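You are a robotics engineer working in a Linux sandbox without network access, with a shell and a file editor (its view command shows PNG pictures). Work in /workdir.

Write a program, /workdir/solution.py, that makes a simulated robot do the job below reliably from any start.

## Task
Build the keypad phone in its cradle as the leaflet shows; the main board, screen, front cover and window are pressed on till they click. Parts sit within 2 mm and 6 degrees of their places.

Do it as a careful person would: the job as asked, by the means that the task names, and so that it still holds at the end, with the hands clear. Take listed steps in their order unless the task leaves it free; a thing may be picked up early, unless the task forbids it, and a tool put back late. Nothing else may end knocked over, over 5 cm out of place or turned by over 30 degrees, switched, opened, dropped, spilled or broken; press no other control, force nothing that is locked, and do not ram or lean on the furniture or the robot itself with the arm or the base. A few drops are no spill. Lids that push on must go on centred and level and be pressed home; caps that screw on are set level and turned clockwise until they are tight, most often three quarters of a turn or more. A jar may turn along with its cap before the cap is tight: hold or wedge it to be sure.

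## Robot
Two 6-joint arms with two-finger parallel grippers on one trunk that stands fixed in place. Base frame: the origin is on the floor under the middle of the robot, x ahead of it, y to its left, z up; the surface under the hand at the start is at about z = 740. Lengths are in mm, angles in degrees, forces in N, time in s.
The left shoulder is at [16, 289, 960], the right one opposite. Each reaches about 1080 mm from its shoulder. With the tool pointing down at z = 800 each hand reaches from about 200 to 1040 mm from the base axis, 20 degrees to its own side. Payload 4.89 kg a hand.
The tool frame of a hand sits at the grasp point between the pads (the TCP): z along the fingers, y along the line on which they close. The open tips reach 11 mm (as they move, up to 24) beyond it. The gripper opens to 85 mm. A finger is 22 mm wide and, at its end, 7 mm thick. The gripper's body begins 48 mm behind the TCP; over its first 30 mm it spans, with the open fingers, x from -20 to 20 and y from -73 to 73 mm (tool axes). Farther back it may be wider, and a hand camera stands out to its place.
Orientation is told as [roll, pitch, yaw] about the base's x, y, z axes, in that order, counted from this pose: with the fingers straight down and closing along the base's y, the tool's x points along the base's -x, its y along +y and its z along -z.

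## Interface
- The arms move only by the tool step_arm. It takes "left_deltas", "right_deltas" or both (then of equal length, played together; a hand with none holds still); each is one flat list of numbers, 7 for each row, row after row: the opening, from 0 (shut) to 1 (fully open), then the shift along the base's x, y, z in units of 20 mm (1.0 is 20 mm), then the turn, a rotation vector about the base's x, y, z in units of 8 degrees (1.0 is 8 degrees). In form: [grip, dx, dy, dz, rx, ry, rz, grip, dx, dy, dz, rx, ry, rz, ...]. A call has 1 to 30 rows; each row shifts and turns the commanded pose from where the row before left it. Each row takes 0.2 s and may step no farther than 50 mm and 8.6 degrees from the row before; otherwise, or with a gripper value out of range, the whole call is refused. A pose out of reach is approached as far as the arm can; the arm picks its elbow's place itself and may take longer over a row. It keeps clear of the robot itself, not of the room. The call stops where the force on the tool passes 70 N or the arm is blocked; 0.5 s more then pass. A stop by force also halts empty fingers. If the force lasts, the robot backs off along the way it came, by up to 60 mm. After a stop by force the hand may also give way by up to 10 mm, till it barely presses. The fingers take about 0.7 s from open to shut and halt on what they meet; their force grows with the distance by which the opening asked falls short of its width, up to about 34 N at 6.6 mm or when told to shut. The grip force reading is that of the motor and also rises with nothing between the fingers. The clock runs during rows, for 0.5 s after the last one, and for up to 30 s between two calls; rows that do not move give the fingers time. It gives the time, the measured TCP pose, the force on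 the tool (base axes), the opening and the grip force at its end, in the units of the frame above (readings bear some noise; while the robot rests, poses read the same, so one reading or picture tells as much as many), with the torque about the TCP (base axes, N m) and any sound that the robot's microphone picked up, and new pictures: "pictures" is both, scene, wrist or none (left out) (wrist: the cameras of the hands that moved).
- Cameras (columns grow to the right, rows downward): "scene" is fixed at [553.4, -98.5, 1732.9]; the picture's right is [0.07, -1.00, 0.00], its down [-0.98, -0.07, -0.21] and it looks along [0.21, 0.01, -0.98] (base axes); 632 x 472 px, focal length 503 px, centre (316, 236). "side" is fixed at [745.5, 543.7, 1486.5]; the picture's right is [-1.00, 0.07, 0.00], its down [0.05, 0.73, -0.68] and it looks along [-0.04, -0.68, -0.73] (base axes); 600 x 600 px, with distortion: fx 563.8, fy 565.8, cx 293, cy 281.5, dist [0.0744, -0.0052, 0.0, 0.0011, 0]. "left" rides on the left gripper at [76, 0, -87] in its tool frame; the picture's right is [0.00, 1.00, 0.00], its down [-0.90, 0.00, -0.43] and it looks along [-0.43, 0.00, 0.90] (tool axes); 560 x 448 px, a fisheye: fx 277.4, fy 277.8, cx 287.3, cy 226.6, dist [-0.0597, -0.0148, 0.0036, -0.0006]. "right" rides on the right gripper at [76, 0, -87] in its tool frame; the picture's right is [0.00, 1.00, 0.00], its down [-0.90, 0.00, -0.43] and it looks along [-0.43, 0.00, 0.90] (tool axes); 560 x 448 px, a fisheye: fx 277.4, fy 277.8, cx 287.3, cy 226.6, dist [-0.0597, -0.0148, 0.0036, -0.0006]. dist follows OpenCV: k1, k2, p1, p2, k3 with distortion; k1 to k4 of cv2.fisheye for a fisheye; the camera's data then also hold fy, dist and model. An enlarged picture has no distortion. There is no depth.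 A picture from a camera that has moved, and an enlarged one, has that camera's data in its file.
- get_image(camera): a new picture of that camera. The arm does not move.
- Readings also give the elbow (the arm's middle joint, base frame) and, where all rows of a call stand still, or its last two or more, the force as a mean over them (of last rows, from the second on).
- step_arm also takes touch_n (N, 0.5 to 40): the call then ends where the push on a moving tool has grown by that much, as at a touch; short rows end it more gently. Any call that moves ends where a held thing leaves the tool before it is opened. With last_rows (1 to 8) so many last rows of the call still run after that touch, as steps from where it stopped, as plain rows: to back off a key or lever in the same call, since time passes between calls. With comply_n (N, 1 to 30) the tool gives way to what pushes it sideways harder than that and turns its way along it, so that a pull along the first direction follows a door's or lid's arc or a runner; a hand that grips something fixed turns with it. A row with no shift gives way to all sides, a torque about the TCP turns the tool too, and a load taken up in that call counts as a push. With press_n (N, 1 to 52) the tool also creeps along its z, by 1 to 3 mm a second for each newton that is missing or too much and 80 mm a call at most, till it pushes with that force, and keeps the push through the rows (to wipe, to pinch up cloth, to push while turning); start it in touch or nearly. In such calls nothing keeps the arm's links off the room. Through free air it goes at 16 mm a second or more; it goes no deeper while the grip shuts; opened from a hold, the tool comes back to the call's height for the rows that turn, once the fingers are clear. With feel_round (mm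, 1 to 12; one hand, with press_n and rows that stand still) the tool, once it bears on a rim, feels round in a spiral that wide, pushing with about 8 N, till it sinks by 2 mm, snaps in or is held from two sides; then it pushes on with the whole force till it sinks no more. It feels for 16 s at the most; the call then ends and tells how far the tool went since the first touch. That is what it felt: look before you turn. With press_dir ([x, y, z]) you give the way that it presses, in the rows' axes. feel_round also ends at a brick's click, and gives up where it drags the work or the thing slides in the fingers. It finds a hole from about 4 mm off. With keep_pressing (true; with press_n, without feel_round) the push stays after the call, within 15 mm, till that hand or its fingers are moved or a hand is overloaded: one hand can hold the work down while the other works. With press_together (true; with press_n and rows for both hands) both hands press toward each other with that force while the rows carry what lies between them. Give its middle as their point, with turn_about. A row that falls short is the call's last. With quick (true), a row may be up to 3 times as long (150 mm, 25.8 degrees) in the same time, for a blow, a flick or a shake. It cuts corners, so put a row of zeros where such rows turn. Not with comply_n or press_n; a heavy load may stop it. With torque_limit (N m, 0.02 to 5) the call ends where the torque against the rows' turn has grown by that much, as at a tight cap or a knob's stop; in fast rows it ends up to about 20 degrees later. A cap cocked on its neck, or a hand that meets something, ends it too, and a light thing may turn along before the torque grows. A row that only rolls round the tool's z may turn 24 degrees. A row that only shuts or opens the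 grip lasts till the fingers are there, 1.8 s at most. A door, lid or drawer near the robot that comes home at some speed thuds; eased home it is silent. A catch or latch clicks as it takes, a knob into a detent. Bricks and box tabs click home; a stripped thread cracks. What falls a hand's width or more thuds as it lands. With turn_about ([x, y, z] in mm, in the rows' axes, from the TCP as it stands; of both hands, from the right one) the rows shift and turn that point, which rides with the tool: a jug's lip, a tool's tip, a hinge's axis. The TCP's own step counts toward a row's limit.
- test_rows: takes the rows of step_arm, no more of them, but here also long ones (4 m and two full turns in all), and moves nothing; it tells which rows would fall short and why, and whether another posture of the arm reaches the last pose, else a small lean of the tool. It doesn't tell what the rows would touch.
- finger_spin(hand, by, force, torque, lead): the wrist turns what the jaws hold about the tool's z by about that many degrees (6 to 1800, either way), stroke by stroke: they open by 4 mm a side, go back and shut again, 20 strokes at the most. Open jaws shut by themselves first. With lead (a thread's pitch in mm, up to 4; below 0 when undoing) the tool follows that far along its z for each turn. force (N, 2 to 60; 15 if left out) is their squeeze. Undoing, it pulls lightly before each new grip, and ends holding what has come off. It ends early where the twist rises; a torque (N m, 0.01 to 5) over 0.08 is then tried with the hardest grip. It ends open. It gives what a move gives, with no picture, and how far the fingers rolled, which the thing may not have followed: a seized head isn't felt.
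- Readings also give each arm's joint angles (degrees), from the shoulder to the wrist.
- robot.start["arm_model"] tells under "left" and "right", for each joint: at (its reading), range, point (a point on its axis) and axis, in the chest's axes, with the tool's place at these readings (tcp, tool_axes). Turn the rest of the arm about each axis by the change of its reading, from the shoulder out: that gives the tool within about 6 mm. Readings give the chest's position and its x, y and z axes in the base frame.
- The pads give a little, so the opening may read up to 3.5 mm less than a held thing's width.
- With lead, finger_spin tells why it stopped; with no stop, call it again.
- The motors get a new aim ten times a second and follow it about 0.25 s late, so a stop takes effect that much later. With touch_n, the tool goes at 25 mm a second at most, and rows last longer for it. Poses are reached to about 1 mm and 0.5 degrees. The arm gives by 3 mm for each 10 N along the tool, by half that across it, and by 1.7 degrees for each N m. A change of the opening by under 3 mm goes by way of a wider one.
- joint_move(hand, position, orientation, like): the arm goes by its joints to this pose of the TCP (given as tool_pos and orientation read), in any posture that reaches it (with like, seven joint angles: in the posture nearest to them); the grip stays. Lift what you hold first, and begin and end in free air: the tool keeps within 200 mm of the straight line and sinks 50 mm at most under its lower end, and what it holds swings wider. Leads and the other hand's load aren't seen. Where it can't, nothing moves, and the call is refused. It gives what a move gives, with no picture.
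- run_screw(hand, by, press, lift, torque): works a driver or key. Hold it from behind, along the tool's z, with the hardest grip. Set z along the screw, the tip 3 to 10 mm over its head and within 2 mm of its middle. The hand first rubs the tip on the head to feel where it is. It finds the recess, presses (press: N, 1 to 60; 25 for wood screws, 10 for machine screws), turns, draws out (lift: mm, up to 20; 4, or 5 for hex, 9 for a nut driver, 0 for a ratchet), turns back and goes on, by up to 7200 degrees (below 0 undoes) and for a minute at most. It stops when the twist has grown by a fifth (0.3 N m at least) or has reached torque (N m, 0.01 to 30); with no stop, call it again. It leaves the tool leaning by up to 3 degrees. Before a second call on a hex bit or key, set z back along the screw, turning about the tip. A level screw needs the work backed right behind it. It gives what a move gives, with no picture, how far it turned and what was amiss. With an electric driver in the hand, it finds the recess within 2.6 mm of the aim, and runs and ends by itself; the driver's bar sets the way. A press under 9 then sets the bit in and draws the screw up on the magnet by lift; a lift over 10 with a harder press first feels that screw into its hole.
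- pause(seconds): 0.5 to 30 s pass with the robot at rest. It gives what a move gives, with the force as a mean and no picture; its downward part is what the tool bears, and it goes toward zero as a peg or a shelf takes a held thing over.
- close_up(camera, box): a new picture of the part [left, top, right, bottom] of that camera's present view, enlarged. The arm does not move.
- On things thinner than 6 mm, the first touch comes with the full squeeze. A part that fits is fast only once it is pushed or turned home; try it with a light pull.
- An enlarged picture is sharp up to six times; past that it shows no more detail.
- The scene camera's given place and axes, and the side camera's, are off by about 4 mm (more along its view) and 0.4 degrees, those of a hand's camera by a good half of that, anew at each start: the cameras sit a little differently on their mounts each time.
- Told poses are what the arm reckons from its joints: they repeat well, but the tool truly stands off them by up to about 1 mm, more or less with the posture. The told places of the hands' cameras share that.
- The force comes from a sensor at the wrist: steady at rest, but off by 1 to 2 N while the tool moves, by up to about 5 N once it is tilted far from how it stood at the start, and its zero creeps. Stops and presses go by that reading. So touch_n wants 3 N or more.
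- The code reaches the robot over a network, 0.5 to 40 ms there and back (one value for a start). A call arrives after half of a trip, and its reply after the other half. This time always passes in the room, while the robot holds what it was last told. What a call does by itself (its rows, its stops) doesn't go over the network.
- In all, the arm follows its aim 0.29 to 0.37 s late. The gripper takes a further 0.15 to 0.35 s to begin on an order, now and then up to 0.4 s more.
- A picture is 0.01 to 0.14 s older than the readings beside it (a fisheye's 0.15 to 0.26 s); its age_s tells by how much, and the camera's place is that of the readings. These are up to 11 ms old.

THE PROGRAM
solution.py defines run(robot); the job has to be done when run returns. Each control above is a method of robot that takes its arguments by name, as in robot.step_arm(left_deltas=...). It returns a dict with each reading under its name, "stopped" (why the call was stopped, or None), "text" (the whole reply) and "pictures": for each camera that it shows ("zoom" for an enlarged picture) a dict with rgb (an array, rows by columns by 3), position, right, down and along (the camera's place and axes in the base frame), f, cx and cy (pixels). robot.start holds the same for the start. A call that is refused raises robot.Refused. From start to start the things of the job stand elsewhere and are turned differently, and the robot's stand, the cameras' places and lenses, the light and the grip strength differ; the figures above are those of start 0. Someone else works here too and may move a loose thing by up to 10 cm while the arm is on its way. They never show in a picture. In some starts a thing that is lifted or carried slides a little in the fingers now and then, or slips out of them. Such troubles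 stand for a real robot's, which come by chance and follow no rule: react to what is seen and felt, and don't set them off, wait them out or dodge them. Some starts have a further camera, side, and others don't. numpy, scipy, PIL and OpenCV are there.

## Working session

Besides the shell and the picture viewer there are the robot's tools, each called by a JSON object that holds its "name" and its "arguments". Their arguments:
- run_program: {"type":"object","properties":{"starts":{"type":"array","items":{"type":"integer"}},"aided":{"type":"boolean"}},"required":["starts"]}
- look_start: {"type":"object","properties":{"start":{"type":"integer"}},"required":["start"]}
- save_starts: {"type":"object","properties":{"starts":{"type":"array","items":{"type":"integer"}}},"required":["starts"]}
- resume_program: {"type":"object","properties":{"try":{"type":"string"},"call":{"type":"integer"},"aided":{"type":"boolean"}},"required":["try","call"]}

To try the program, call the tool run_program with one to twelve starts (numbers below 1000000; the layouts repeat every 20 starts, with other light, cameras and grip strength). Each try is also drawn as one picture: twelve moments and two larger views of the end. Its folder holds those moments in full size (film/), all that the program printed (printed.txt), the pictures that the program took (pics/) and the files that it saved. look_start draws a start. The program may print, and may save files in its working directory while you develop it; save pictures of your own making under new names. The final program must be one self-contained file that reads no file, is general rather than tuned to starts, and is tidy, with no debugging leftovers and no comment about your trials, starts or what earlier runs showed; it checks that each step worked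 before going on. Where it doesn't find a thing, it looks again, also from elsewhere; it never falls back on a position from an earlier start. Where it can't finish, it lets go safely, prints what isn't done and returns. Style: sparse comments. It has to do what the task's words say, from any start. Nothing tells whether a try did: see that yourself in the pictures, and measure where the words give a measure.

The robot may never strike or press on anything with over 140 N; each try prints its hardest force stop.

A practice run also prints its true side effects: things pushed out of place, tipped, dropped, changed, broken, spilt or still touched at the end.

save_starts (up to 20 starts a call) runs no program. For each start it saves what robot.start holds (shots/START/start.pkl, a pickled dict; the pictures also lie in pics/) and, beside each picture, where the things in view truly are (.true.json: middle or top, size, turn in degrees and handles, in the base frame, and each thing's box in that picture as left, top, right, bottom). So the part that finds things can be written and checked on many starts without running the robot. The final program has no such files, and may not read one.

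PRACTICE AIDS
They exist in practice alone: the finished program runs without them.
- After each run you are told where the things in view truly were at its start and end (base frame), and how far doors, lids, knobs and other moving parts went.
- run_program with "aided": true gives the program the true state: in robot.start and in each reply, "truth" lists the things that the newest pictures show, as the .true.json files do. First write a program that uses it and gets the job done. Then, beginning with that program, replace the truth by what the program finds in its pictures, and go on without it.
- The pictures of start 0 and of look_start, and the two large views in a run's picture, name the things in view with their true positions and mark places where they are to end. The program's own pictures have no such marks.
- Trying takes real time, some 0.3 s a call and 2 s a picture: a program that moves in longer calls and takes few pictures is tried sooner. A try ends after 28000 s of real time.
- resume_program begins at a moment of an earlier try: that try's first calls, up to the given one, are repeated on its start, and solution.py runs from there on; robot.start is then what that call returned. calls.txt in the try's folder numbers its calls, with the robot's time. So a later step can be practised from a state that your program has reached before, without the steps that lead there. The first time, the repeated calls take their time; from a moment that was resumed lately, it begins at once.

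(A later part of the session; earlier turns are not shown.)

```bash
cd /workdir && ls && wc -l parts/*.py solution.py && cat parts/a_geom.py parts/b_parts.py
```

```text
base0.py
bias.py
build.py
bundle.py
bundle2.py
cal6.pkl
crop.py
dev.py
dims.py
ed.py
fitdev.py
lg.sh
m1.py
m2.py
m3.py
m4.py
m5.py
m6.py
mkx.py
mont.py
off.py
part.sh
parts
parts_029
pics
rel.py
resume.py
runs
shelldims.py
shellfit.pkl
shellfit2.pkl
shots
show.py
solution.py
src.py
start0
stats.py
t1.py
t10.py
t11.py
t12.py
t2.py
t3.py
t4.py
t5.py
t6.py
t7.py
t8.py
t9.py
v
x_collect.py
x_grip.py
x_grip3.py
x_high.py
x_lean.py
x_lean2.py
x_move.py
x_tmp.py
    95 parts/a_geom.py
   163 parts/b_parts.py
   245 parts/c_vision.py
   208 parts/d_arm.py
   537 parts/e_job.py
  1248 solution.py
  2496 total
"""Builds the keypad phone in its cradle, guided by the hand cameras and by touch."""
from contextlib import suppress
from dataclasses import dataclass
from operator import itemgetter
from typing import NamedTuple

import cv2
import numpy as np
from scipy.spatial.transform import Rotation
import pickle, time  #DEV

TABLE = 740.0
CAMERA = np.array([-76.0, 0.0, 87.0])  # in the hand frame: z up, y along the closing line

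first = itemgetter(0)


# ---------------------------------------------------------------- geometry

def frame(x=0.0, y=0.0, z=0.0, yaw=0.0, pitch=0.0, roll=0.0):
    pose = np.eye(4)
    pose[:3, :3] = Rotation.from_euler('xyz', [roll, pitch, yaw], degrees=True).as_matrix()
    pose[:3, 3] = x, y, z
    return pose


def apply(pose, points):
    return np.asarray(points, float) @ pose[:3, :3].T + pose[:3, 3]


def between(a, b):
    return np.linalg.inv(a) @ b


def yaw_of(pose):
    return np.degrees(np.arctan2(pose[1, 0], pose[0, 0]))


def tilt_of(pose):
    return np.degrees(np.arccos(min(1.0, pose[2, 2])))


def level(pose):
    return frame(*pose[:3, 3], yaw_of(pose))


def raised(pose, height):
    return frame(z=height) @ pose


def wrap(angle, period=360.0):
    return (angle + period / 2) % period - period / 2


def tip_length(width):
    """How far the fingertips reach below the TCP at this opening."""
    return np.sqrt(57.2 ** 2 - (width / 2 - 5.5) ** 2) - 32.95


# An edge point is x, y, z, its outward normal, facing and contrast. Facing 1 counts only where
# the normal points to the camera, -1 where it points away. Contrast 1 is brighter inside.

def rect(x, y, z, length, width, radius=0.0, facing=0, contrast=0, sides='xXyY', step=None):
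    step = step or np.clip(np.sqrt(length * width) / 9, 1.0, 4.0)
    points = []
    for side in sides:
        nx, ny = {'x': (-1, 0), 'X': (1, 0), 'y': (0, -1), 'Y': (0, 1)}[side]
        half = (width if nx else length) / 2 - max(radius, 0.4)
        count = max(1, round(2 * half / step))
        for t in ((np.arange(count) + 0.5) / count * 2 - 1) * half:
            points.append([nx * length / 2 + abs(ny) * t, ny * width / 2 + abs(nx) * t, nx, ny])
    count = int(radius * 1.6 / step) if len(sides) == 4 else 0
    for angle in (np.arange(4 * count) + 0.5) * np.pi / 2 / max(count, 1):
        c, s = np.cos(angle), np.sin(angle)
        points.append([np.sign(c) * (length / 2 - radius) + radius * c,
                       np.sign(s) * (width / 2 - radius) + radius * s, c, s])
    return np.array([[x + u, y + v, z, nx, ny, facing, contrast] for u, v, nx, ny in points])


def disc(x, y, z, radius, count, facing=0, contrast=0):
    angles = np.arange(count) * 2 * np.pi / count
    return np.array([[x + radius * c, y + radius * s, z, c, s, facing, contrast]
                     for c, s in zip(np.cos(angles), np.sin(angles))])


def slab(x, y, z, length, width):
    """Points all over a level rectangle."""
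    xs, ys = (np.linspace(-side / 2, side / 2, int(side / 2) + 2) for side in (length, width))
    return np.array([(x + u, y + v, z) for u in xs for v in ys])


def block(length, width, height, radius):
    return [rect(0, 0, height, length, width, radius), rect(0, 0, 0, length, width, radius, facing=1)]


# ---------------------------------------------------------------- the parts

THIRDS = (-1, 0, 1)


@dataclass(eq=False)
class Part:
    """Measures are in the part's frame: x to the phone's top end, z up from its underside.

    A part and its tumbled forms count as the same key.
    """
    name: str
    size: tuple
    outline: list         # edges that show from afar
    detail: list          # edges that show from close by
    colours: list         # x, y, z and colour of patches that tell it from other things
    host: object = None   # the part that it sits on, at seat
    seat: tuple = (0, 0, 0)
    grip: tuple = (0, 0)  # width between the fingers, height of their tips
    rim: float = None     # the thickness of its edge, where that is less than its height
    turn: float = 0       # 0: the fingers close along y, 90: along x
    shift: float = 0      # along x, from its middle to that of the fingers
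    hover: float = 8      # height over the seat at which it is lined up
    drop: float = 0.5     # height at which it is let go, before the fingers meet a rim
    period: float = 360   # it looks the same after this turn
    feel: tuple = None    # a flat spot at which to feel its height
    press: tuple = None   # where the fingertips press it home
    clicks: bool = False
    relief: list = None   # points on its top, where that is not flat
    body: str = None      # the colour of a block that can tumble; its last outline marks its top

    def __post_init__(self):
        self.mark = self.outline[-1]
        self.edges = np.concatenate(self.outline + self.detail)
        self.outline = np.concatenate(self.outline)
        self.radius = np.hypot(*self.size[:2]) / 2
        self.small = self.radius < 15
        self.turning = 0.02 if self.period < 5 else 3.0  # how far a fit may turn it
        self.flat = (2, 2, 0.002, self.turning, 0.01, 0.01)  # the spread of a fit at a known height
        self.rim = self.rim or self.size[2]
        self.feel = self.feel or (0, 0, self.size[2])
        self.press = self.press or (self.feel[0] + self.shift, *self.feel[1:])
        self.relief = np.concatenate(self.relief or [slab(0, 0, self.size[2], *self.size[:2])])
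        x, y, z = self.size
        self.tumbled = [self.plain(*size) for size in ((x, z, y) if x >= y else (z, y, x), self.size) if self.body]

    def __eq__(self, other):
        return self.name == other.name

    def __hash__(self):
        return hash(self.name)

    def plain(self, x, y, z):
        """The part as it shows on its side or face down."""
        patches = [(x * i / 4, y * j / 4, z, self.body) for i in THIRDS for j in THIRDS]
        return Part(self.name, (x, y, z), block(x, y, z, 0.7), [], patches, grip=(min(x, y), max(z - 3.4, -0.3)),
                    turn=90 * (x < y), period=180)

    def apart(self, a, b):
        """How far its corners lie apart, seen from above, in two poses."""
        off = between(a, b)
        return np.hypot(*off[:2, 3]) + self.radius * np.radians(abs(wrap(yaw_of(off), self.period)))

    def box(self, pose, margin=0.6):
        x, y, z = self.size
        return pose, (-x / 2 - margin, -y / 2 - margin, 0), (x / 2 + margin, y / 2 + margin, z)

    def surround(self, pose, margin):
        return apply(pose, rect(0, 0, self.size[2] / 2, *np.add(self.size[:2], 2 * margin), step=4)[:, :3])

    def covers(self, pose, point, margin=0.0):
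        return (np.abs(apply(np.linalg.inv(pose), point)[:2]) < np.array(self.size[:2]) / 2 + margin).all()


CRADLE = Part(
    'cradle', (156, 76, 0), [rect(0, 0, 0, 156, 76, 5.2)],
    [disc(x, 0, 1.5, 3.4, 10) for x in (-71.1, 71.1)],
    [(x, y, 0, 'tan') for x in (-66, 0, 66) for y in (-31, 31)], period=180)
SHELL = Part(
    'back shell', (118, 50, 5.7),
    [rect(0, 0, 4.2, 118.4, 50.25, 8.1), disc(38.7, 0, 1.5, 3, 14, contrast=-1), disc(19.1, -8, 3.9, 9.35, 20)],
    [rect(0, 0, 5.7, 111.6, 43.5, 4.8), rect(0, 0, 5.7, 114, 45.8, 6), disc(19.1, -8, 3.9, 10.5, 20),
     *[disc(19.1 + 4 * i, 4 * j - 8, 1.5, 0.65, 4, contrast=-1) for i in THIRDS for j in THIRDS],
     *[disc(52.1 * i, 15.1 * i, 6.8, 2.35, 10) for i in (-1, 1)]],
    [(-35, 0, 1.5, 'blue'), (-10, 0, 1.5, 'blue'), (38, 13, 1.5, 'blue'), (38, -13, 1.5, 'blue')],
    CRADLE, grip=(50, 1.3), feel=(-12, 0, 1.5),
    relief=[slab(0, 0, 3, 124, 56), slab(0, 0, 4, 118, 50), rect(0, 0, 5.7, 113, 45, 5.5, step=1.5)[:, :3],
            *[slab(51.8 * i, 15 * j, 11 if i != j else 7.1, 3, 3) for i in (-1, 1) for j in (-1, 1)]])
BATTERY = Part(
    'battery', (53, 34, 5),
    [*block(53, 34, 5, 1), rect(23.04, 0, 5, 6, 32.5, contrast=-1, sides='x', step=2)],
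    [rect(23.04, 0, 5, 6, 32.5, contrast=-1, sides='XyY', step=1.5)],
    [(0, 14.5, 5, 'yellow'), (0, -14.5, 5, 'yellow'), (23, 11, 5, 'black'), (23, -11, 5, 'black'),
     (23, 0, 5, 'gold')],
    SHELL, (-21.9, 0, 1.5), (34, 1.8), drop=2.7)
MOTOR = Part(
    'vibration motor', (14, 7, 4.76), [*block(14, 7, 4.76, 1.1), rect(0, 0, 4.76, 9.13, 4.16)], [],
    [(5.8, 0, 4.76, 'red'), (-5.8, 0, 4.76, 'red'), (0, 0, 4.76, 'dull')],
    SHELL, (19, 13, 1.5), (7, 2.0), drop=1.6, period=180, body='red')
SPEAKER = Part(
    'loudspeaker', (18.1, 18.1, 4.7),
    [disc(0, 0, 2.86, 9.05, 28), disc(0, 0, 0, 9.05, 28, facing=1), disc(0, 0, 4.7, 5.65, 24, contrast=1)], [],
    [(7.6, 0, 2.9, 'black'), (-7.6, 0, 2.9, 'black'), (0, 7.6, 2.9, 'black'), (0, -7.6, 2.9, 'black'),
     (0, 0, 4.7, 'grey')],
    SHELL, (19, -8, 1.5), (18.1, 0.1), rim=2.9, drop=3.8, period=1)
TORCH = Part(
    'torch lamp', (6.1, 13, 4.7), [*block(6.1, 13, 4.7, 1), disc(0, 0, 4.7, 2.09, 12)], [],
    [(0, 0, 4.7, 'yellow'), (0, 4.5, 4.7, 'grey'), (0, -4.5, 4.7, 'grey')],
    SHELL, (51, 0, 1.5), (6.1, 1.9), turn=90, drop=1.7, period=180, body='grey')
LENS = Part(
    'camera', (11, 11, 5), [*block(11, 11, 5, 0.66), rect(0, 0, 5, 7.15, 7.15)], [],
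    [(x, y, 5, 'gold') for x in (-2, 2) for y in (-2, 2)],
    SHELL, (38.7, 0, 1.5), (11, 2.2), shift=-1.7, drop=2.4, period=90, body='dull')
BOARD = Part(
    'main board', (112, 45, 2.9),
    [rect(0, 0, 1.2, 112, 45, 5.7),
     *[disc(x, 12.04 * j, 1.2, 2.52, 6, contrast=1) for x in (-43.14, -35.62, -28.1, -20.58, -7.53) for j in THIRDS]],
    [disc(51.77 * i, -15 * i, 1.2, 1.57, 8) for i in (-1, 1)],
    [(52, 11, 1.2, 'green'), (-31.9, 6, 1.2, 'green'), (-31.9, -6, 1.2, 'green'), (-28.1, 0, 1.2, 'yellow')],
    SHELL, (0, 0, 7.3), (45, -3.2), rim=1.2, drop=2, feel=(18, 0, 1.2), clicks=True)
SCREEN = Part(
    'screen', (46, 36, 3.2),
    [*block(46, 36, 3.2, 0.6), rect(2.49, 0, 3.2, 37.47, 32.36), rect(-20.31, 0, 3.2, 5.29, 22.3, step=2)], [],
    [(-20.3, 6, 3.2, 'orange'), (-20.3, -6, 3.2, 'orange')],
    BOARD, (24.2, 0, 1.2), (36, 0), drop=2, clicks=True)
MIC = Part(
    'microphone', (5.08, 12, 3), [*block(5.08, 12, 3, 1.6), disc(0, 0, 3, 1.54, 12, contrast=-1)], [],
    [(0, 3.8, 3, 'orange'), (0, -3.8, 3, 'orange'), (0, 0, 3, 'black')],
    BOARD, (-52.4, -4, 1.2), (5.08, 0.1), turn=90, drop=1.1, period=180, body='orange')
EARPIECE = Part(
    'earpiece', (5.67, 14.1, 2.75), [*block(5.67, 14.1, 2.75, 1.6), rect(0, 0, 2.75, 2.97, 10.2, contrast=1)], [],
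    [(0, 6.1, 2.75, 'black'), (0, -6.1, 2.75, 'black'), (0, 0, 2.75, 'dull')],
    BOARD, (52.3, 0.1, 1.2), (14.1, -0.1), shift=7.3, drop=1.9, period=180, body='black')
CALL_KEYS = Part(
    'call keypad', (13, 40, 5.56),
    [*block(13, 40, 2.7, 1.6), disc(0, 0, 5.56, 3.03, 14, contrast=-1),
     *[rect(0, 12.6 * j, 5.56, 10.15, 10.93 if j else 13.14, 3, step=1.7) for j in THIRDS]], [],
    [(0, 12.6, 5.56, 'green'), (0, -12.6, 5.56, 'red'), (0, 0, 5.56, 'black')],
    BOARD, (-7.3, 0, 1.2), (40, -0.4), rim=2.7, shift=-3, drop=2.4)
NUMBER_KEYS = Part(
    'number keypad', (31.7, 39.9, 5.45),
    [*block(31.7, 39.9, 2.65, 1.6),
     *[rect(0.62 + 7.33 * (i - 1.5), 12 * j, 5.45, 6.96, 11.62, 1.5, contrast=1, step=3)
       for i in range(4) for j in THIRDS]], [],
    [(x, y, 5.45, 'grey') for x in (-10, 11) for y in (-15.5, 15.5)],
    BOARD, (-31.7, 0, 1.2), (39.9, -0.4), rim=2.7, drop=2.4)
COVER = Part(
    'front cover', (118, 50, 9.2),
    [rect(0, 0, 9.2, 118, 50, 8.1), rect(-24.33, 0, 9.2, 44.6, 37, 1), rect(25.93, 0, 9.2, 37, 31.9, 1),
     rect(53.04, 0, 9.2, 1.7, 12.2, contrast=-1, step=1.5)],
    [rect(0, 0, 0, 118, 50, 8.1, facing=1)],
    [(-53, 10, 9.2, 'red'), (-53, -10, 9.2, 'red'), (53, 14, 9.2, 'red'), (53, -14, 9.2, 'red')],
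    SHELL, (0, 0, 4.2), (50, 3.5), hover=13, feel=(-24, 21.7, 9.2), press=(11.5, 0, 9.9), clicks=True)
WINDOW = Part(
    'window', (46, 40, 1.5),
    [rect(0, 0, 0, 46, 40, contrast=-1), rect(0, 0, 0, 38.5, 32.44, contrast=1)], [],
    [(21.1, 0, 1.5, 'black'), (-21.1, 0, 1.5, 'black'), (0, 18.1, 1.5, 'black'), (0, -18.1, 1.5, 'black')],
    COVER, (25.8, 0, 9.2), (40, -2.1), drop=3, period=180, clicks=True)

ORDER = [SHELL, BATTERY, MOTOR, SPEAKER, TORCH, LENS, BOARD, SCREEN, MIC, EARPIECE, CALL_KEYS, NUMBER_KEYS,
         COVER, WINDOW]
```

```bash
cd /workdir && cat parts/e_job.py
```

```text
# ---------------------------------------------------------------- the job

FOUND = 0.45  # the least likeness at which a thing counts as seen
SURE = 0.75   # the likeness at which a search ends
NEAR = 7.0    # a part that lies this near to its seat is slid there, not picked up again


class Grip(NamedTuple):
    turn: float   # of the fingers on the part
    shift: float  # along the pads, from the part's middle to theirs
    width: float
    tips: float   # height of the fingertips over the part's underside
    lean: float = 0  # leaning pads pinch a thin part with their corners

    @property
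    def pose(self):
        return frame(yaw=self.turn) @ frame(self.shift)

    @property
    def kind(self):
        return self.turn, self.shift, self.lean


def usual_grip(part):
    return Grip(part.turn, part.shift, *part.grip)


class Job:
    def __init__(self, robot):
        self.arms = [Arm(robot, 'left'), Arm(robot, 'right')]
        self.arm = self.arms[0]           # the one at work; the other is parked
        self.places = {}                  # where each thing was last seen
        self.seats = {CRADLE: np.eye(4)}  # the built parts, in the cradle's frame
        self.kit = None                   # the middle of the board that holds the small parts
        self.homes = {}                   # where each part lay at first, mostly on a stand
        self.tried = []                   # what has failed on the part as it lies

    def use(self, arm):
        for other in self.arms:
            if other is not arm:
                other.park()
        self.arm = arm

    def nearest_arm(self, point):
        return max(self.arms, key=lambda arm: arm.spare_reach(point))

    def seat_of(self, part):
        return self.seats[part.host] @ frame(*part.seat)

    # ------------------------------------------------------------ finding things

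    def overlook(self, place, radius):
        self.use(self.nearest_arm(place[:3, 3]))
        self.arm.travel(self.arm.within_reach(frame(*place[:3, 3] + (-40, 0, 1.5 * radius))), 85.0)
        return self.arm.look(around(place[:3, 3], radius))

    def others(self, part):
        return {other: place for other, place in self.places.items() if other != part and other not in self.seats}

    def sight(self, view, part, tile, radius, **options):
        """Likeness and pose of the part in a wide view, whichever way up it lies."""
        taken = self.others(part) | {other: home for other, home in self.homes.items() if other != part and other.small}
        return recognise(view, part, lambda form: spot(view, form, tile, radius, taken=taken, **options))[:2]

    def survey(self, parts, xs, ys):
        TAG[0] = 'survey'  #DEV
        tiles = [frame(x, y, TABLE + 7, -90) for y in ys for x in xs]
        views = [self.overlook(tile, 190) for tile in tiles]
        missing = []
        for part in parts:
            matches = [self.sight(view, part, tile, 125, bench=True) for view, tile in zip(views, tiles)]
            score, pose = max(matches, key=first)
            log('  seen', part.name, np.sort([m[0] for m in matches])[::-1][:4], numbers(pose)[:4])  #DEV
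            if score > FOUND:
                self.places[part] = pose
            else:
                missing.append(part)
        return missing

    def find(self, parts):
        missing = self.survey(parts, (580, 800), (330, 110, -110, -330))
        if missing:
            missing = self.survey(missing, (470, 690, 890), (440, 220, 0.1, -220, -440))
        if missing:
            raise Trouble(f'the {missing[0].name} is not to be seen')

    def seek(self, part):
        """Looks for a part about its last place, then all over the bench."""
        TAG[0] = 'seek ' + part.name  #DEV
        last, matches = self.places[part], []
        for x, y in ((0, 0), (0, 1), (0, -1), (-1, 0), (1, 0), (1, 1), (-1, 1), (-1, -1), (1, -1)):
            tile = frame(last[0, 3] + 90 * x, last[1, 3] + 110 * y, TABLE + 8, yaw_of(last))
            view, radius = self.overlook(tile, 100), 100 - part.radius / 2
            matches.append(self.sight(view, part, tile, radius, height=3, bench=True, lean=True))
            if matches[-1][0] < SURE and part is not CRADLE and CRADLE.covers(self.places[CRADLE], tile[:3, 3], 70):
                tile[2, 3] = (self.places[CRADLE] @ self.seat_of(part))[2, 3] + 1
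                matches.append(self.sight(view, part, tile, radius, height=4, lean=True))
            score, pose = max(matches, key=first)
            log('  seek', part.name, round(score, 2), numbers(pose))  #DEV
            if score > SURE:
                break
        if score < FOUND:
            self.find([part])
        else:
            self.places[part] = pose

    def locate(self, part, yaw):
        """A close look at a part; gives the view and the form in which it shows."""
        TAG[0] = 'locate ' + part.name  #DEV
        arm, last = self.arm, level(self.places[part])
        arm.travel(arm.within_reach(frame(*last[:2, 3], CRUISE, yaw) @ frame(40)), 0.0 if part.small else 60.0)
        view = arm.look(part.surround(last, 12))
        score, pose, form = recognise(view, part, lambda form: pin_down(
            view, form, last, 12, 180 if part.tumbled else 12, 4.0, lean=part is not CRADLE))
        log('  locate', part.name, round(score, 2), numbers(pose), 'moved', numbers(between(last, pose))[:4], '' if form is part else form.size)  #DEV
        if score < FOUND:
            self.seek(part)
            if score < FOUND / 2 or form.apart(pose, self.places[part]) > 8:
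                raise Trouble(f'the {part.name} was not where it had been')
            self.use(arm)
        turn = yaw_of(between(last, pose))
        self.places[part] = pose @ frame(yaw=wrap(turn, form.period) - turn)
        return view, form

    def feel(self, tips):
        """How much higher than this pose the shut fingers touch."""
        goal = tips @ frame(z=tip_length(0))
        self.arm.travel(raised(goal, 11), 0.0)
        if not self.arm.lower(24):
            raise Trouble('the fingers felt nothing')
        return self.arm.measured[2] - goal[2, 3]

    def size_up(self, part):
        """Finds a part's place by sight and its height by touch; gives the form in which it lies."""
        yaw = yaw_of(self.hold_for(part, usual_grip(part)))
        view, form = self.locate(part, yaw_of(self.places[part]) + yaw)
        pose = self.places[part]
        if form.small and form.grip[0] < 0.6 * max(form.size[:2]):  # a narrow part rests steadier under crossed tips
            yaw = form.turn + 90 + 180 * (abs(wrap(yaw_of(pose) + form.turn + 90)) > 90)
        excess = self.feel(pose @ frame(*form.feel, yaw))
        self.arm.rise(8)
        if pose[2, 3] + excess < TABLE - 1.8:
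            raise Trouble(f'the {part.name} was not under the fingers')
        ray = pose[:3, 3] - view.eye
        self.places[part], share = fit(view, form.edges, frame(*ray * excess / ray[2]) @ pose, form.flat)
        log('  felt', round(excess, 2), 'pose', numbers(self.places[part]), round(share, 2))  #DEV
        return form

    def calibrate(self, arm):
        """Finds how the hand's camera sits, from a touch on the cradle and from views round it."""
        views, matches = [], []
        for yaw in (-90, 90, 0):
            self.use(arm)
            self.locate(CRADLE, yaw)
            arm.move(arm.within_reach(frame(*self.places[CRADLE][:2, 3], CRUISE - 10, yaw) @ frame(15)))
            views.append(arm.look(CRADLE.surround(self.places[CRADLE], 2)))
            pose = fit(views[-1], CRADLE.edges, self.places[CRADLE], (3, 3, 3, 3, 1, 1))[0]
            matches.append(match_edges(views[-1], CRADLE.edges, pose, 0.4))
        pose = self.places[CRADLE]
        pose = raised(pose, self.feel(frame(*pose[:3, 3])))

        def errors(x):
            for view in views:
                view.set_mount(x[6:])
            return np.concatenate([edge_errors(v, m, pose @ frame(*x[:6])) for v, m in zip(views, matches)])

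        x = np.zeros(12)
        for scale in (4, 1, 0.25):
            x = improve(errors, x, np.array([9, 9, 0.002, 5, 0.01, 0.01, 4, 4, 4, 0.002, 0.4, 0.4]), scale)
        log('CAL', arm.name, 'mount', x[6:], 'pose', numbers(pose @ frame(*x[:6])), 'median', np.median(np.abs(errors(x))).round(3))  #DEV
        if np.median(np.abs(errors(x))) > 0.3:
            raise Trouble('the views of the cradle do not agree')
        arm.mount = x[6:]
        arm.cradle = self.places[CRADLE] = level(pose @ frame(*x[:6]))

    def see_phone(self, part):
        """The present pose of the part's seat, from a picture of the cradle and what it holds."""
        arm = self.arm
        cradle, hosts = arm.cradle, [part.host]
        seat = cradle @ self.seat_of(part)
        corners = CRADLE.surround(cradle, 1)
        view = arm.look(corners[np.linalg.norm(corners - seat[:3, 3], axis=1) < 105])
        while hosts[0] is not CRADLE:
            hosts.insert(0, hosts[0].host)
        top = part.box(seat if arm.held is None else arm.pose @ arm.held, 1.2)
        for host in hosts:
            later = [*self.seats][[*self.seats].index(host) + 1:]
            boxes = [top] + [other.box(cradle @ self.seats[other]) for other in later]
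            guess = cradle @ self.seats[host]
            sigma = (1, 1, 0.01, 0.5, 0.02, 0.02) if host is CRADLE else (0.3, 0.3, 0.002, 0.2, 0.002, 0.002)
            pose, share = fit(view, host.edges, guess, sigma, 2.0 if host is CRADLE else 1.0, boxes)
            log('  phone:', host.name, round(share, 2), numbers(between(guess, pose))[:4])  #DEV
            if host is CRADLE:
                cradle = pose
            elif share > 0.4:
                change = between(cradle, pose) @ np.linalg.inv(self.seats[host])
                self.seats.update({other: change @ self.seats[other] for other in (host, *later)})
        return cradle @ self.seat_of(part), view

    def see_hold(self, part):
        """Finds the part between the fingers; tells how far it is from where it was thought to be."""
        arm = self.arm
        guess = arm.pose @ arm.held
        view = arm.look(part.surround(guess, 6))
        spread, tilt = (0.4, 1.5) if part.turn else (1.5, 0.4), 0.3 if part.small else 1.0
        sigma = (*spread, (part.radius / 70) ** 2, part.turning / 6, tilt, tilt)
        slides = [(x, 0, 0, 0) for x in (0, -1.5, 1.5, -3, 3)]
        if part.small:
            slides += [(x, 0, yaw, 0) for x in (-1, 1) for yaw in (-12, -6, 6, 12) if part.period > 5]
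        else:
            slides += [(x, z, 0, pitch) for x in (-2, 0, 2) for z in (0, -1.5) for pitch in (-4, 0, 4) if z or pitch]
        pads = frame(z=2 - tip_length(arm.width))
        fits = [(*fit(view, part.edges, arm.pose @ pads @ frame(x, 0, *slide) @ between(pads, arm.held), sigma, 1.0),
                 0.03 * np.linalg.norm((x, *np.divide(slide, (1, 2, 2))))) for x, *slide in slides]
        pose, share, _ = max(fits, key=lambda match: match[1] - match[2])
        log('  in hand', round(share, 2), numbers(between(arm.pose, pose) @ np.linalg.inv(frame(yaw=yaw_of(arm.held)))) - (*arm.held[:3, 3], 0, 0, 0), 'w', arm.width, arm.reply[arm.name + '_grasp_force'])  #DEV
        if share < 0.5:
            return 0.0
        arm.held = between(arm.pose, pose)
        return part.apart(guess, pose)

    def inspect(self, part):
        """Finds a part on or by its seat; gives the pose of the seat."""
        TAG[0] = 'inspect ' + part.name  #DEV
        arm = self.arm
        seat = arm.cradle @ self.seat_of(part)
        arm.travel(arm.within_reach(frame(*seat[:2, 3], CRUISE, self.square_yaw(part)) @ frame(50)), 85.0)
        seat, view = self.see_phone(part)
        edges = part.edges[part.edges[:, 5] == 0]
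        sigma = (1, 1, 0.05, part.turning, 0.1, 0.1)
        guesses = seat, pin_down(view, part, seat, 8, 15, 1.0)[1]
        pose, share = max((fit(view, edges, guess, sigma, 1.0) for guess in guesses), key=itemgetter(1))
        log('  INSPECT', part.name, round(share, 2), round(crispness(view, part.mark, pose), 2), numbers(between(seat, pose))[[0, 1, 3]])  #DEV
        self.places[part] = pose
        if share < 0.45 and not arm.clicked:
            self.seek(part)
        if part.tumbled and crispness(view, part.mark, pose) < 0.4 and 'look' not in self.tried:
            self.tried.append('look')
            raise Trouble(f'the {part.name} does not show upright in its seat')
        return seat

    # ------------------------------------------------------------ handling

    def square_yaw(self, part):
        """The nearest yaw of the hand at which the fingers lie square to the part's seat."""
        yaws = wrap(yaw_of(self.places[CRADLE]) + part.turn + np.array([0, 180]))
        return min(yaws[np.abs(yaws) < 125], key=lambda yaw: abs(yaw - self.arm.aim[3]))

    def terrain(self, part):
        """Points on all that is known to stand about the part."""
        poses = {other: self.places[CRADLE] @ seat for other, seat in self.seats.items()} | self.others(part)
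        stands = [apply(home, slab(0, 0, 0, *np.multiply(other.size[:2], 0.7))) for other, home in self.homes.items()]
        return np.concatenate([apply(pose, other.relief) for other, pose in poses.items()] + stands)

    def choose_grip(self, part):
        """The usual grip, unless something is in the way of the fingers or it has failed."""
        usual = usual_grip(part)
        terrain = apply(np.linalg.inv(self.places[part]), self.terrain(part))
        grips = [usual]
        for turn in (0, 45, 90, 135) if part.period < 5 else (0, 90):
            length, width = part.size[1::-1] if turn == 90 else part.size[:2]
            shifts = (0, -7.5, 7.5) if length < 100 else (0, -20, 20)
            grips += [Grip(turn, shift, width, usual.tips - 0.6) for shift in shifts if width < 70]
        grips += [grip._replace(lean=32) for grip in grips if grip.shift == 0 and grip is not usual]
        floor = -0.6 if self.places[part][2, 3] < TABLE + 7 else -9.0
        options = []
        for grip in grips:
            x, y, z = apply(np.linalg.inv(grip.pose), terrain).T
            swept = (np.abs(x) < (20 if grip.lean else 11.8)) & (np.abs(np.abs(y) - grip.width / 2 - 6) < 6.2)
            z = z - 0.6 * np.maximum(np.abs(x) - 1, 0) * bool(grip.lean)
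            tips = max(grip.tips, floor, z[swept].max(initial=-9) + 0.2)
            cost = max(0, tips - usual.tips) / 3 + 2 * max(0, tips - part.rim + (1.5 if grip.lean else 2.9))
            cost += 0.7 * (grip is not usual) + 0.02 * abs(grip.shift) + 0.02 * grip.lean
            options.append((cost + 1.5 * self.tried.count(grip.kind), grip._replace(tips=tips)))
        grip = min(options, key=first)[1]
        log('  grip', grip, np.array([o[0] for o in options]))  #DEV
        self.tried.append(grip.kind)
        return grip

    def hold_for(self, part, grip):
        """The hand's pose on the part; its camera looks at the phone from the middle if the wrist allows."""
        options = []
        for half in (0, 180):
            for lean in (grip.lean, -grip.lean if grip.lean < 35 else grip.lean):
                hold = grip.pose @ frame(0, 0, grip.tips, half, lean) @ frame(-11 * np.sign(lean), 0, tip_length(grip.width))
                options.append((self.arm.strain(self.places[part] @ hold) + half / 180 * np.sign(part.seat[0]), hold))
        return min(options, key=first)[1]

    def pick(self, part, grip):
        arm, pose, width = self.arm, self.places[part], grip.width
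        hold = self.hold_for(part, grip)
        goal = pose @ hold
        arm.travel(raised(goal, part.size[2] + 4), width + 9)
        grounded = arm.lower(arm.aim[2] - goal[2, 3], step=2.0)
        if not grounded:
            arm.settle(goal, (2, 2, 0.25, 2, 2, 2))
        elif arm.measured[2] > goal[2, 3] + 3:
            raise Trouble(f'the fingers met something by the {part.name}')
        pose, share = fit(arm.look(part.surround(pose, 4)), part.edges, pose, part.flat)
        held = between(arm.pose, pose)
        log('  open fingers', round(share, 2), numbers(held), 'grounded' * grounded)  #DEV
        if share < 0.2:
            raise Trouble(f'the {part.name} is not between the fingers')
        arm.set_opening(width - (5 if grounded else 3.5))
        if not arm.gripping or abs(arm.width - width) > 2:
            arm.set_opening(width + 9)
            raise Trouble(f'the fingers missed the {part.name}')
        arm.held = np.linalg.inv(hold)
        arm.held[:3, 3] = held[0, 3], 0, held[2, 3]
        if part.apart(self.homes.get(part, pose), pose) < 8:
            self.homes[part] = level(pose)
        self.tried = []
        arm.rise(12)

    def release(self):
        self.arm.held = None
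        self.arm.set_opening(self.arm.width + 1.5)
        self.arm.rise(14)

    def set_down(self, part, pose):
        arm = self.arm
        pose = min((pose, pose @ frame(yaw=180)), key=lambda pose: arm.strain(pose @ np.linalg.inv(arm.held)))
        arm.travel(raised(pose, 7) @ np.linalg.inv(arm.held))
        arm.lower(7.5)
        self.places[part] = pose
        self.release()

    def bare_spot(self, part):
        """A place on the bare mat, within reach of both arms."""
        TAG[0] = 'bare spot ' + part.name  #DEV
        view = self.overlook(frame(640, np.sign(self.arm.shoulder[1]), TABLE), 190)
        yaw = yaw_of(self.places[CRADLE])
        spots = [frame(x, y, TABLE, yaw) for x in range(540, 760, 20) for y in range(-140, 160, 20)]

        def merit(place):
            points = np.concatenate([part.surround(place, margin) for margin in (-2, 5, 15, 25, 35, 45)])
            spare = min(arm.spare_reach(place[:3, 3]) for arm in self.arms)
            return coloured(view, points, ['green']).mean() + min(spare, 60) / 500

        return max(spots, key=merit)

    def shift(self, part, grip, goal):
        self.pick(part, grip)
        self.set_down(part, goal)

    def roll(self, form):
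        """Rolls a tumbled part on to its next side, on the bare mat and always the same way round."""
        arm, place, turn = self.arm, self.places[form], 90 - form.turn
        yaw = np.copysign(105, arm.shoulder[1])
        if place[2, 3] > TABLE + 2 or abs(wrap(yaw_of(place) + turn - yaw, 180)) > 15 or self.tried:
            self.shift(form, self.choose_grip(form), frame(*self.bare_spot(form)[:3, 3], yaw - turn))
            return
        self.tried.append('roll')
        self.pick(form, Grip(turn, 0, max(form.size[:2]), -0.6, 58))
        corner = frame(*place[:3, 3], arm.aim[3], -18) @ frame(-11, 0, tip_length(arm.width))
        arm.move(raised(corner, 18))
        arm.lower(18)
        self.release()

    def place(self, part):
        TAG[0] = 'place ' + part.name  #DEV
        arm, above = self.arm, frame(z=part.hover)
        arm.travel(arm.cradle @ self.seat_of(part) @ above @ np.linalg.inv(arm.held))
        self.see_hold(part)
        seat = self.see_phone(part)[0]
        angle = np.degrees(0.2 / part.radius)
        for _ in range(3):
            arm.settle(seat @ above @ np.linalg.inv(arm.held), (0.25, 0.25, 1, angle, 2 * angle, 2 * angle))
            if self.see_hold(part) < 0.45:
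                break
        goal = numbers(seat @ frame(z=part.drop) @ np.linalg.inv(arm.held))
        touched = arm.lower(part.hover - part.drop)
        for attempt in range(4 * part.small):
            miss = arm.measured - goal
            if np.abs(miss[:2]).max() < 0.28 + 0.05 * attempt:
                break
            arm.follow([arm.aim + [0, 0, 2, 0, 0, 0], arm.aim + [*miss[:2] * -0.8, 4, 0, 0, 0]])
            touched = arm.lower(arm.aim[2] - goal[2])
        log('  DOWN', part.name, touched, numbers(between(seat, arm.pose @ arm.held)), 'F', arm.force)  #DEV
        if not arm.gripping:
            raise Trouble(f'the {part.name} slipped')
        self.release()

    def press_home(self, part, seat, slack):
        """Tells whether the part has clicked, or lies as low as it should."""
        arm = self.arm
        excess = self.feel(frame(*apply(seat, part.press), self.square_yaw(part)))
        log('  TAP', part.name, round(excess, 2), arm.clicked)  #DEV
        if not part.clicks:
            arm.rise(8)
            return excess < 1.3 + slack
        for force in (8, 15, 24):
            arm.wait(5, press_n=force)
            log('  press', force, round(arm.tip_height - apply(seat, part.press)[2], 2), arm.force, arm.clicked)  #DEV
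            if arm.clicked or excess > 2.5:
                break
        arm.back_off()
        return arm.clicked

    def coax(self, part, seat, radius):
        """Slides the part to its seat under the fingertips, and rubs it round there."""
        arm, yaw = self.arm, self.square_yaw(part)
        off = between(seat, self.places[part])
        turn = wrap(yaw_of(off), part.period)
        start = apply(seat @ frame(*off[:2, 3], 0, turn), part.press)
        excess = self.feel(frame(*start, yaw + turn))
        log('  COAX', part.name, numbers(off), 'excess', round(excess, 2))  #DEV
        end = arm.aim + [*(apply(seat, part.press) - start)[:2], 0, -turn, 0, 0]
        ring = [end + [radius * np.cos(a), radius * np.sin(a), 0, 0, 0, 0] for a in np.arange(13) * np.pi / 6]
        arm.play([*np.linspace(arm.aim, end, 10), *ring, end, end], press_n=3)
        arm.back_off()

    def secure(self, part):
        """Presses the part home, and makes sure that it is."""
        for attempt in range(4):
            seat = self.inspect(part)
            astray = part.apart(seat, self.places[part])
            if (astray < 1.3 + 0.25 * attempt or self.arm.clicked) and self.press_home(part, seat, 0.15 * attempt):
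                off = between(seat, self.places[part]) if astray < 1.3 else np.eye(4)
                self.seats[part] = self.seat_of(part) @ frame(*off[:2, 3] / 2, 0, yaw_of(off) / 2)
                return
            if astray > NEAR or attempt == 3:
                break
            self.coax(part, seat, 1.1 + 0.5 * attempt)
        self.tried.append('coax')
        raise Trouble(f'the {part.name} is not in its seat')

    def recover(self, part):
        """Frees the hand, and finds the part again if it has fallen."""
        arm = self.arm
        arm.aim = arm.measured.copy()
        if arm.held is None:
            arm.back_off(15)
        elif arm.gripping:
            self.set_down(part, self.places[part])
        else:
            self.places[part], arm.held = arm.pose @ arm.held, None
            arm.back_off(15)
            self.seek(part)

    def fetch(self, part):
        """Brings the part to its seat, by way of other places if it can't be taken there in the usual grip."""
        seat = self.places[CRADLE] @ self.seat_of(part)

        def spare(arm):
            return min(arm.spare_reach(seat[:3, 3]), arm.spare_reach(self.places[part][:3, 3]))

        form = part
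        for _ in range(12):
            if form is part:
                turn = yaw_of(between(seat, self.places[part]))
                self.places[part] = self.places[part] @ frame(yaw=wrap(turn, part.period) - turn)
                arm = max((arm for arm in self.arms if arm.cradle is not None), key=spare)
                self.use(arm if spare(arm) > 3 else self.nearest_arm(self.places[part][:3, 3]))
            form = self.size_up(part)
            if form is not part:
                self.roll(form)
                continue
            near = part.apart(seat, self.places[part]) < NEAR
            if near and (self.places[part][2, 3] < seat[2, 3] + 0.8 or 'coax' not in self.tried):
                return
            grip = self.choose_grip(part)
            if self.arm is arm and spare(arm) > 3 and grip.kind == usual_grip(part).kind:
                self.pick(part, grip)
                self.place(part)
                return
            stand = part.rim < 2 and self.arm.spare_reach(self.homes[part][:3, 3]) > 3 and spare(arm) > 3
            self.shift(part, grip, self.homes[part] if stand else self.bare_spot(part))
        raise Trouble(f'the {part.name} would not lie right')

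    def fit_in(self, part):
        log('PART', part.name)  #DEV
        if part not in self.places:
            self.places[part] = self.kit
            self.seek(part)
        if not (part.clicks and self.arm.clicked):
            self.fetch(part)
        self.secure(part)

    def persist(self, step, thing):
        troubled = False
        for _ in range(10):
            try:
                if troubled:
                    self.recover(thing)
                return step(thing)
            except Trouble as trouble:
                print(f'Trouble: {trouble}.')
                log('TROUBLE', trouble)  #DEV
                troubled = True
        raise Trouble('it gave up')

    def build(self):
        self.persist(self.find, [CRADLE] + [part for part in ORDER if not part.small])
        self.places[CRADLE] = self.places[CRADLE] @ frame(yaw=180 * (wrap(yaw_of(self.places[CRADLE])) > 0))
        if abs(wrap(yaw_of(self.places[NUMBER_KEYS]) - yaw_of(self.places[SCREEN]))) > 90:
            self.places[NUMBER_KEYS] = self.places[NUMBER_KEYS] @ frame(yaw=180)
        middle = (self.places[BATTERY] + self.places[BOARD])[:3, 3] / 2
        for part in (BOARD, WINDOW):
            self.homes[part] = frame(*self.places[part][:2, 3], TABLE + 11, yaw_of(self.places[part]))
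        self.kit = frame(*middle, yaw_of(self.places[BATTERY]))
        for arm in self.arms:
            if arm.spare_reach(self.places[CRADLE][:3, 3]) > 5:
                self.persist(self.calibrate, arm)
        self.assemble(ORDER)

    def assemble(self, parts):
        for part in parts:
            state(self, part)  #DEV
            self.tried = []
            for arm in self.arms:
                arm.clicked = False
            self.persist(self.fit_in, part)

    def clear_hands(self):
        for arm in sorted(self.arms, key=lambda arm: arm is not self.arm):
            with suppress(Trouble):
                if arm.held is not None:
                    arm.lower(40)
                    arm.held = None
                    arm.set_opening(arm.width + 6)
                    arm.back_off(15)
            with suppress(Trouble):
                arm.park()


def run(robot):
    job = Job(robot)
    try:
        job.build()
    except (Trouble, robot.Refused) as trouble:
        print(f'Stopped: {trouble}.')
    finally:  #DEV
        dump()  #DEV
    job.clear_hands()
    left = [part.name for part in ORDER if part not in job.seats]
    print(f'Not built in: {", ".join(left)}.' if left else 'The phone is built.')
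```

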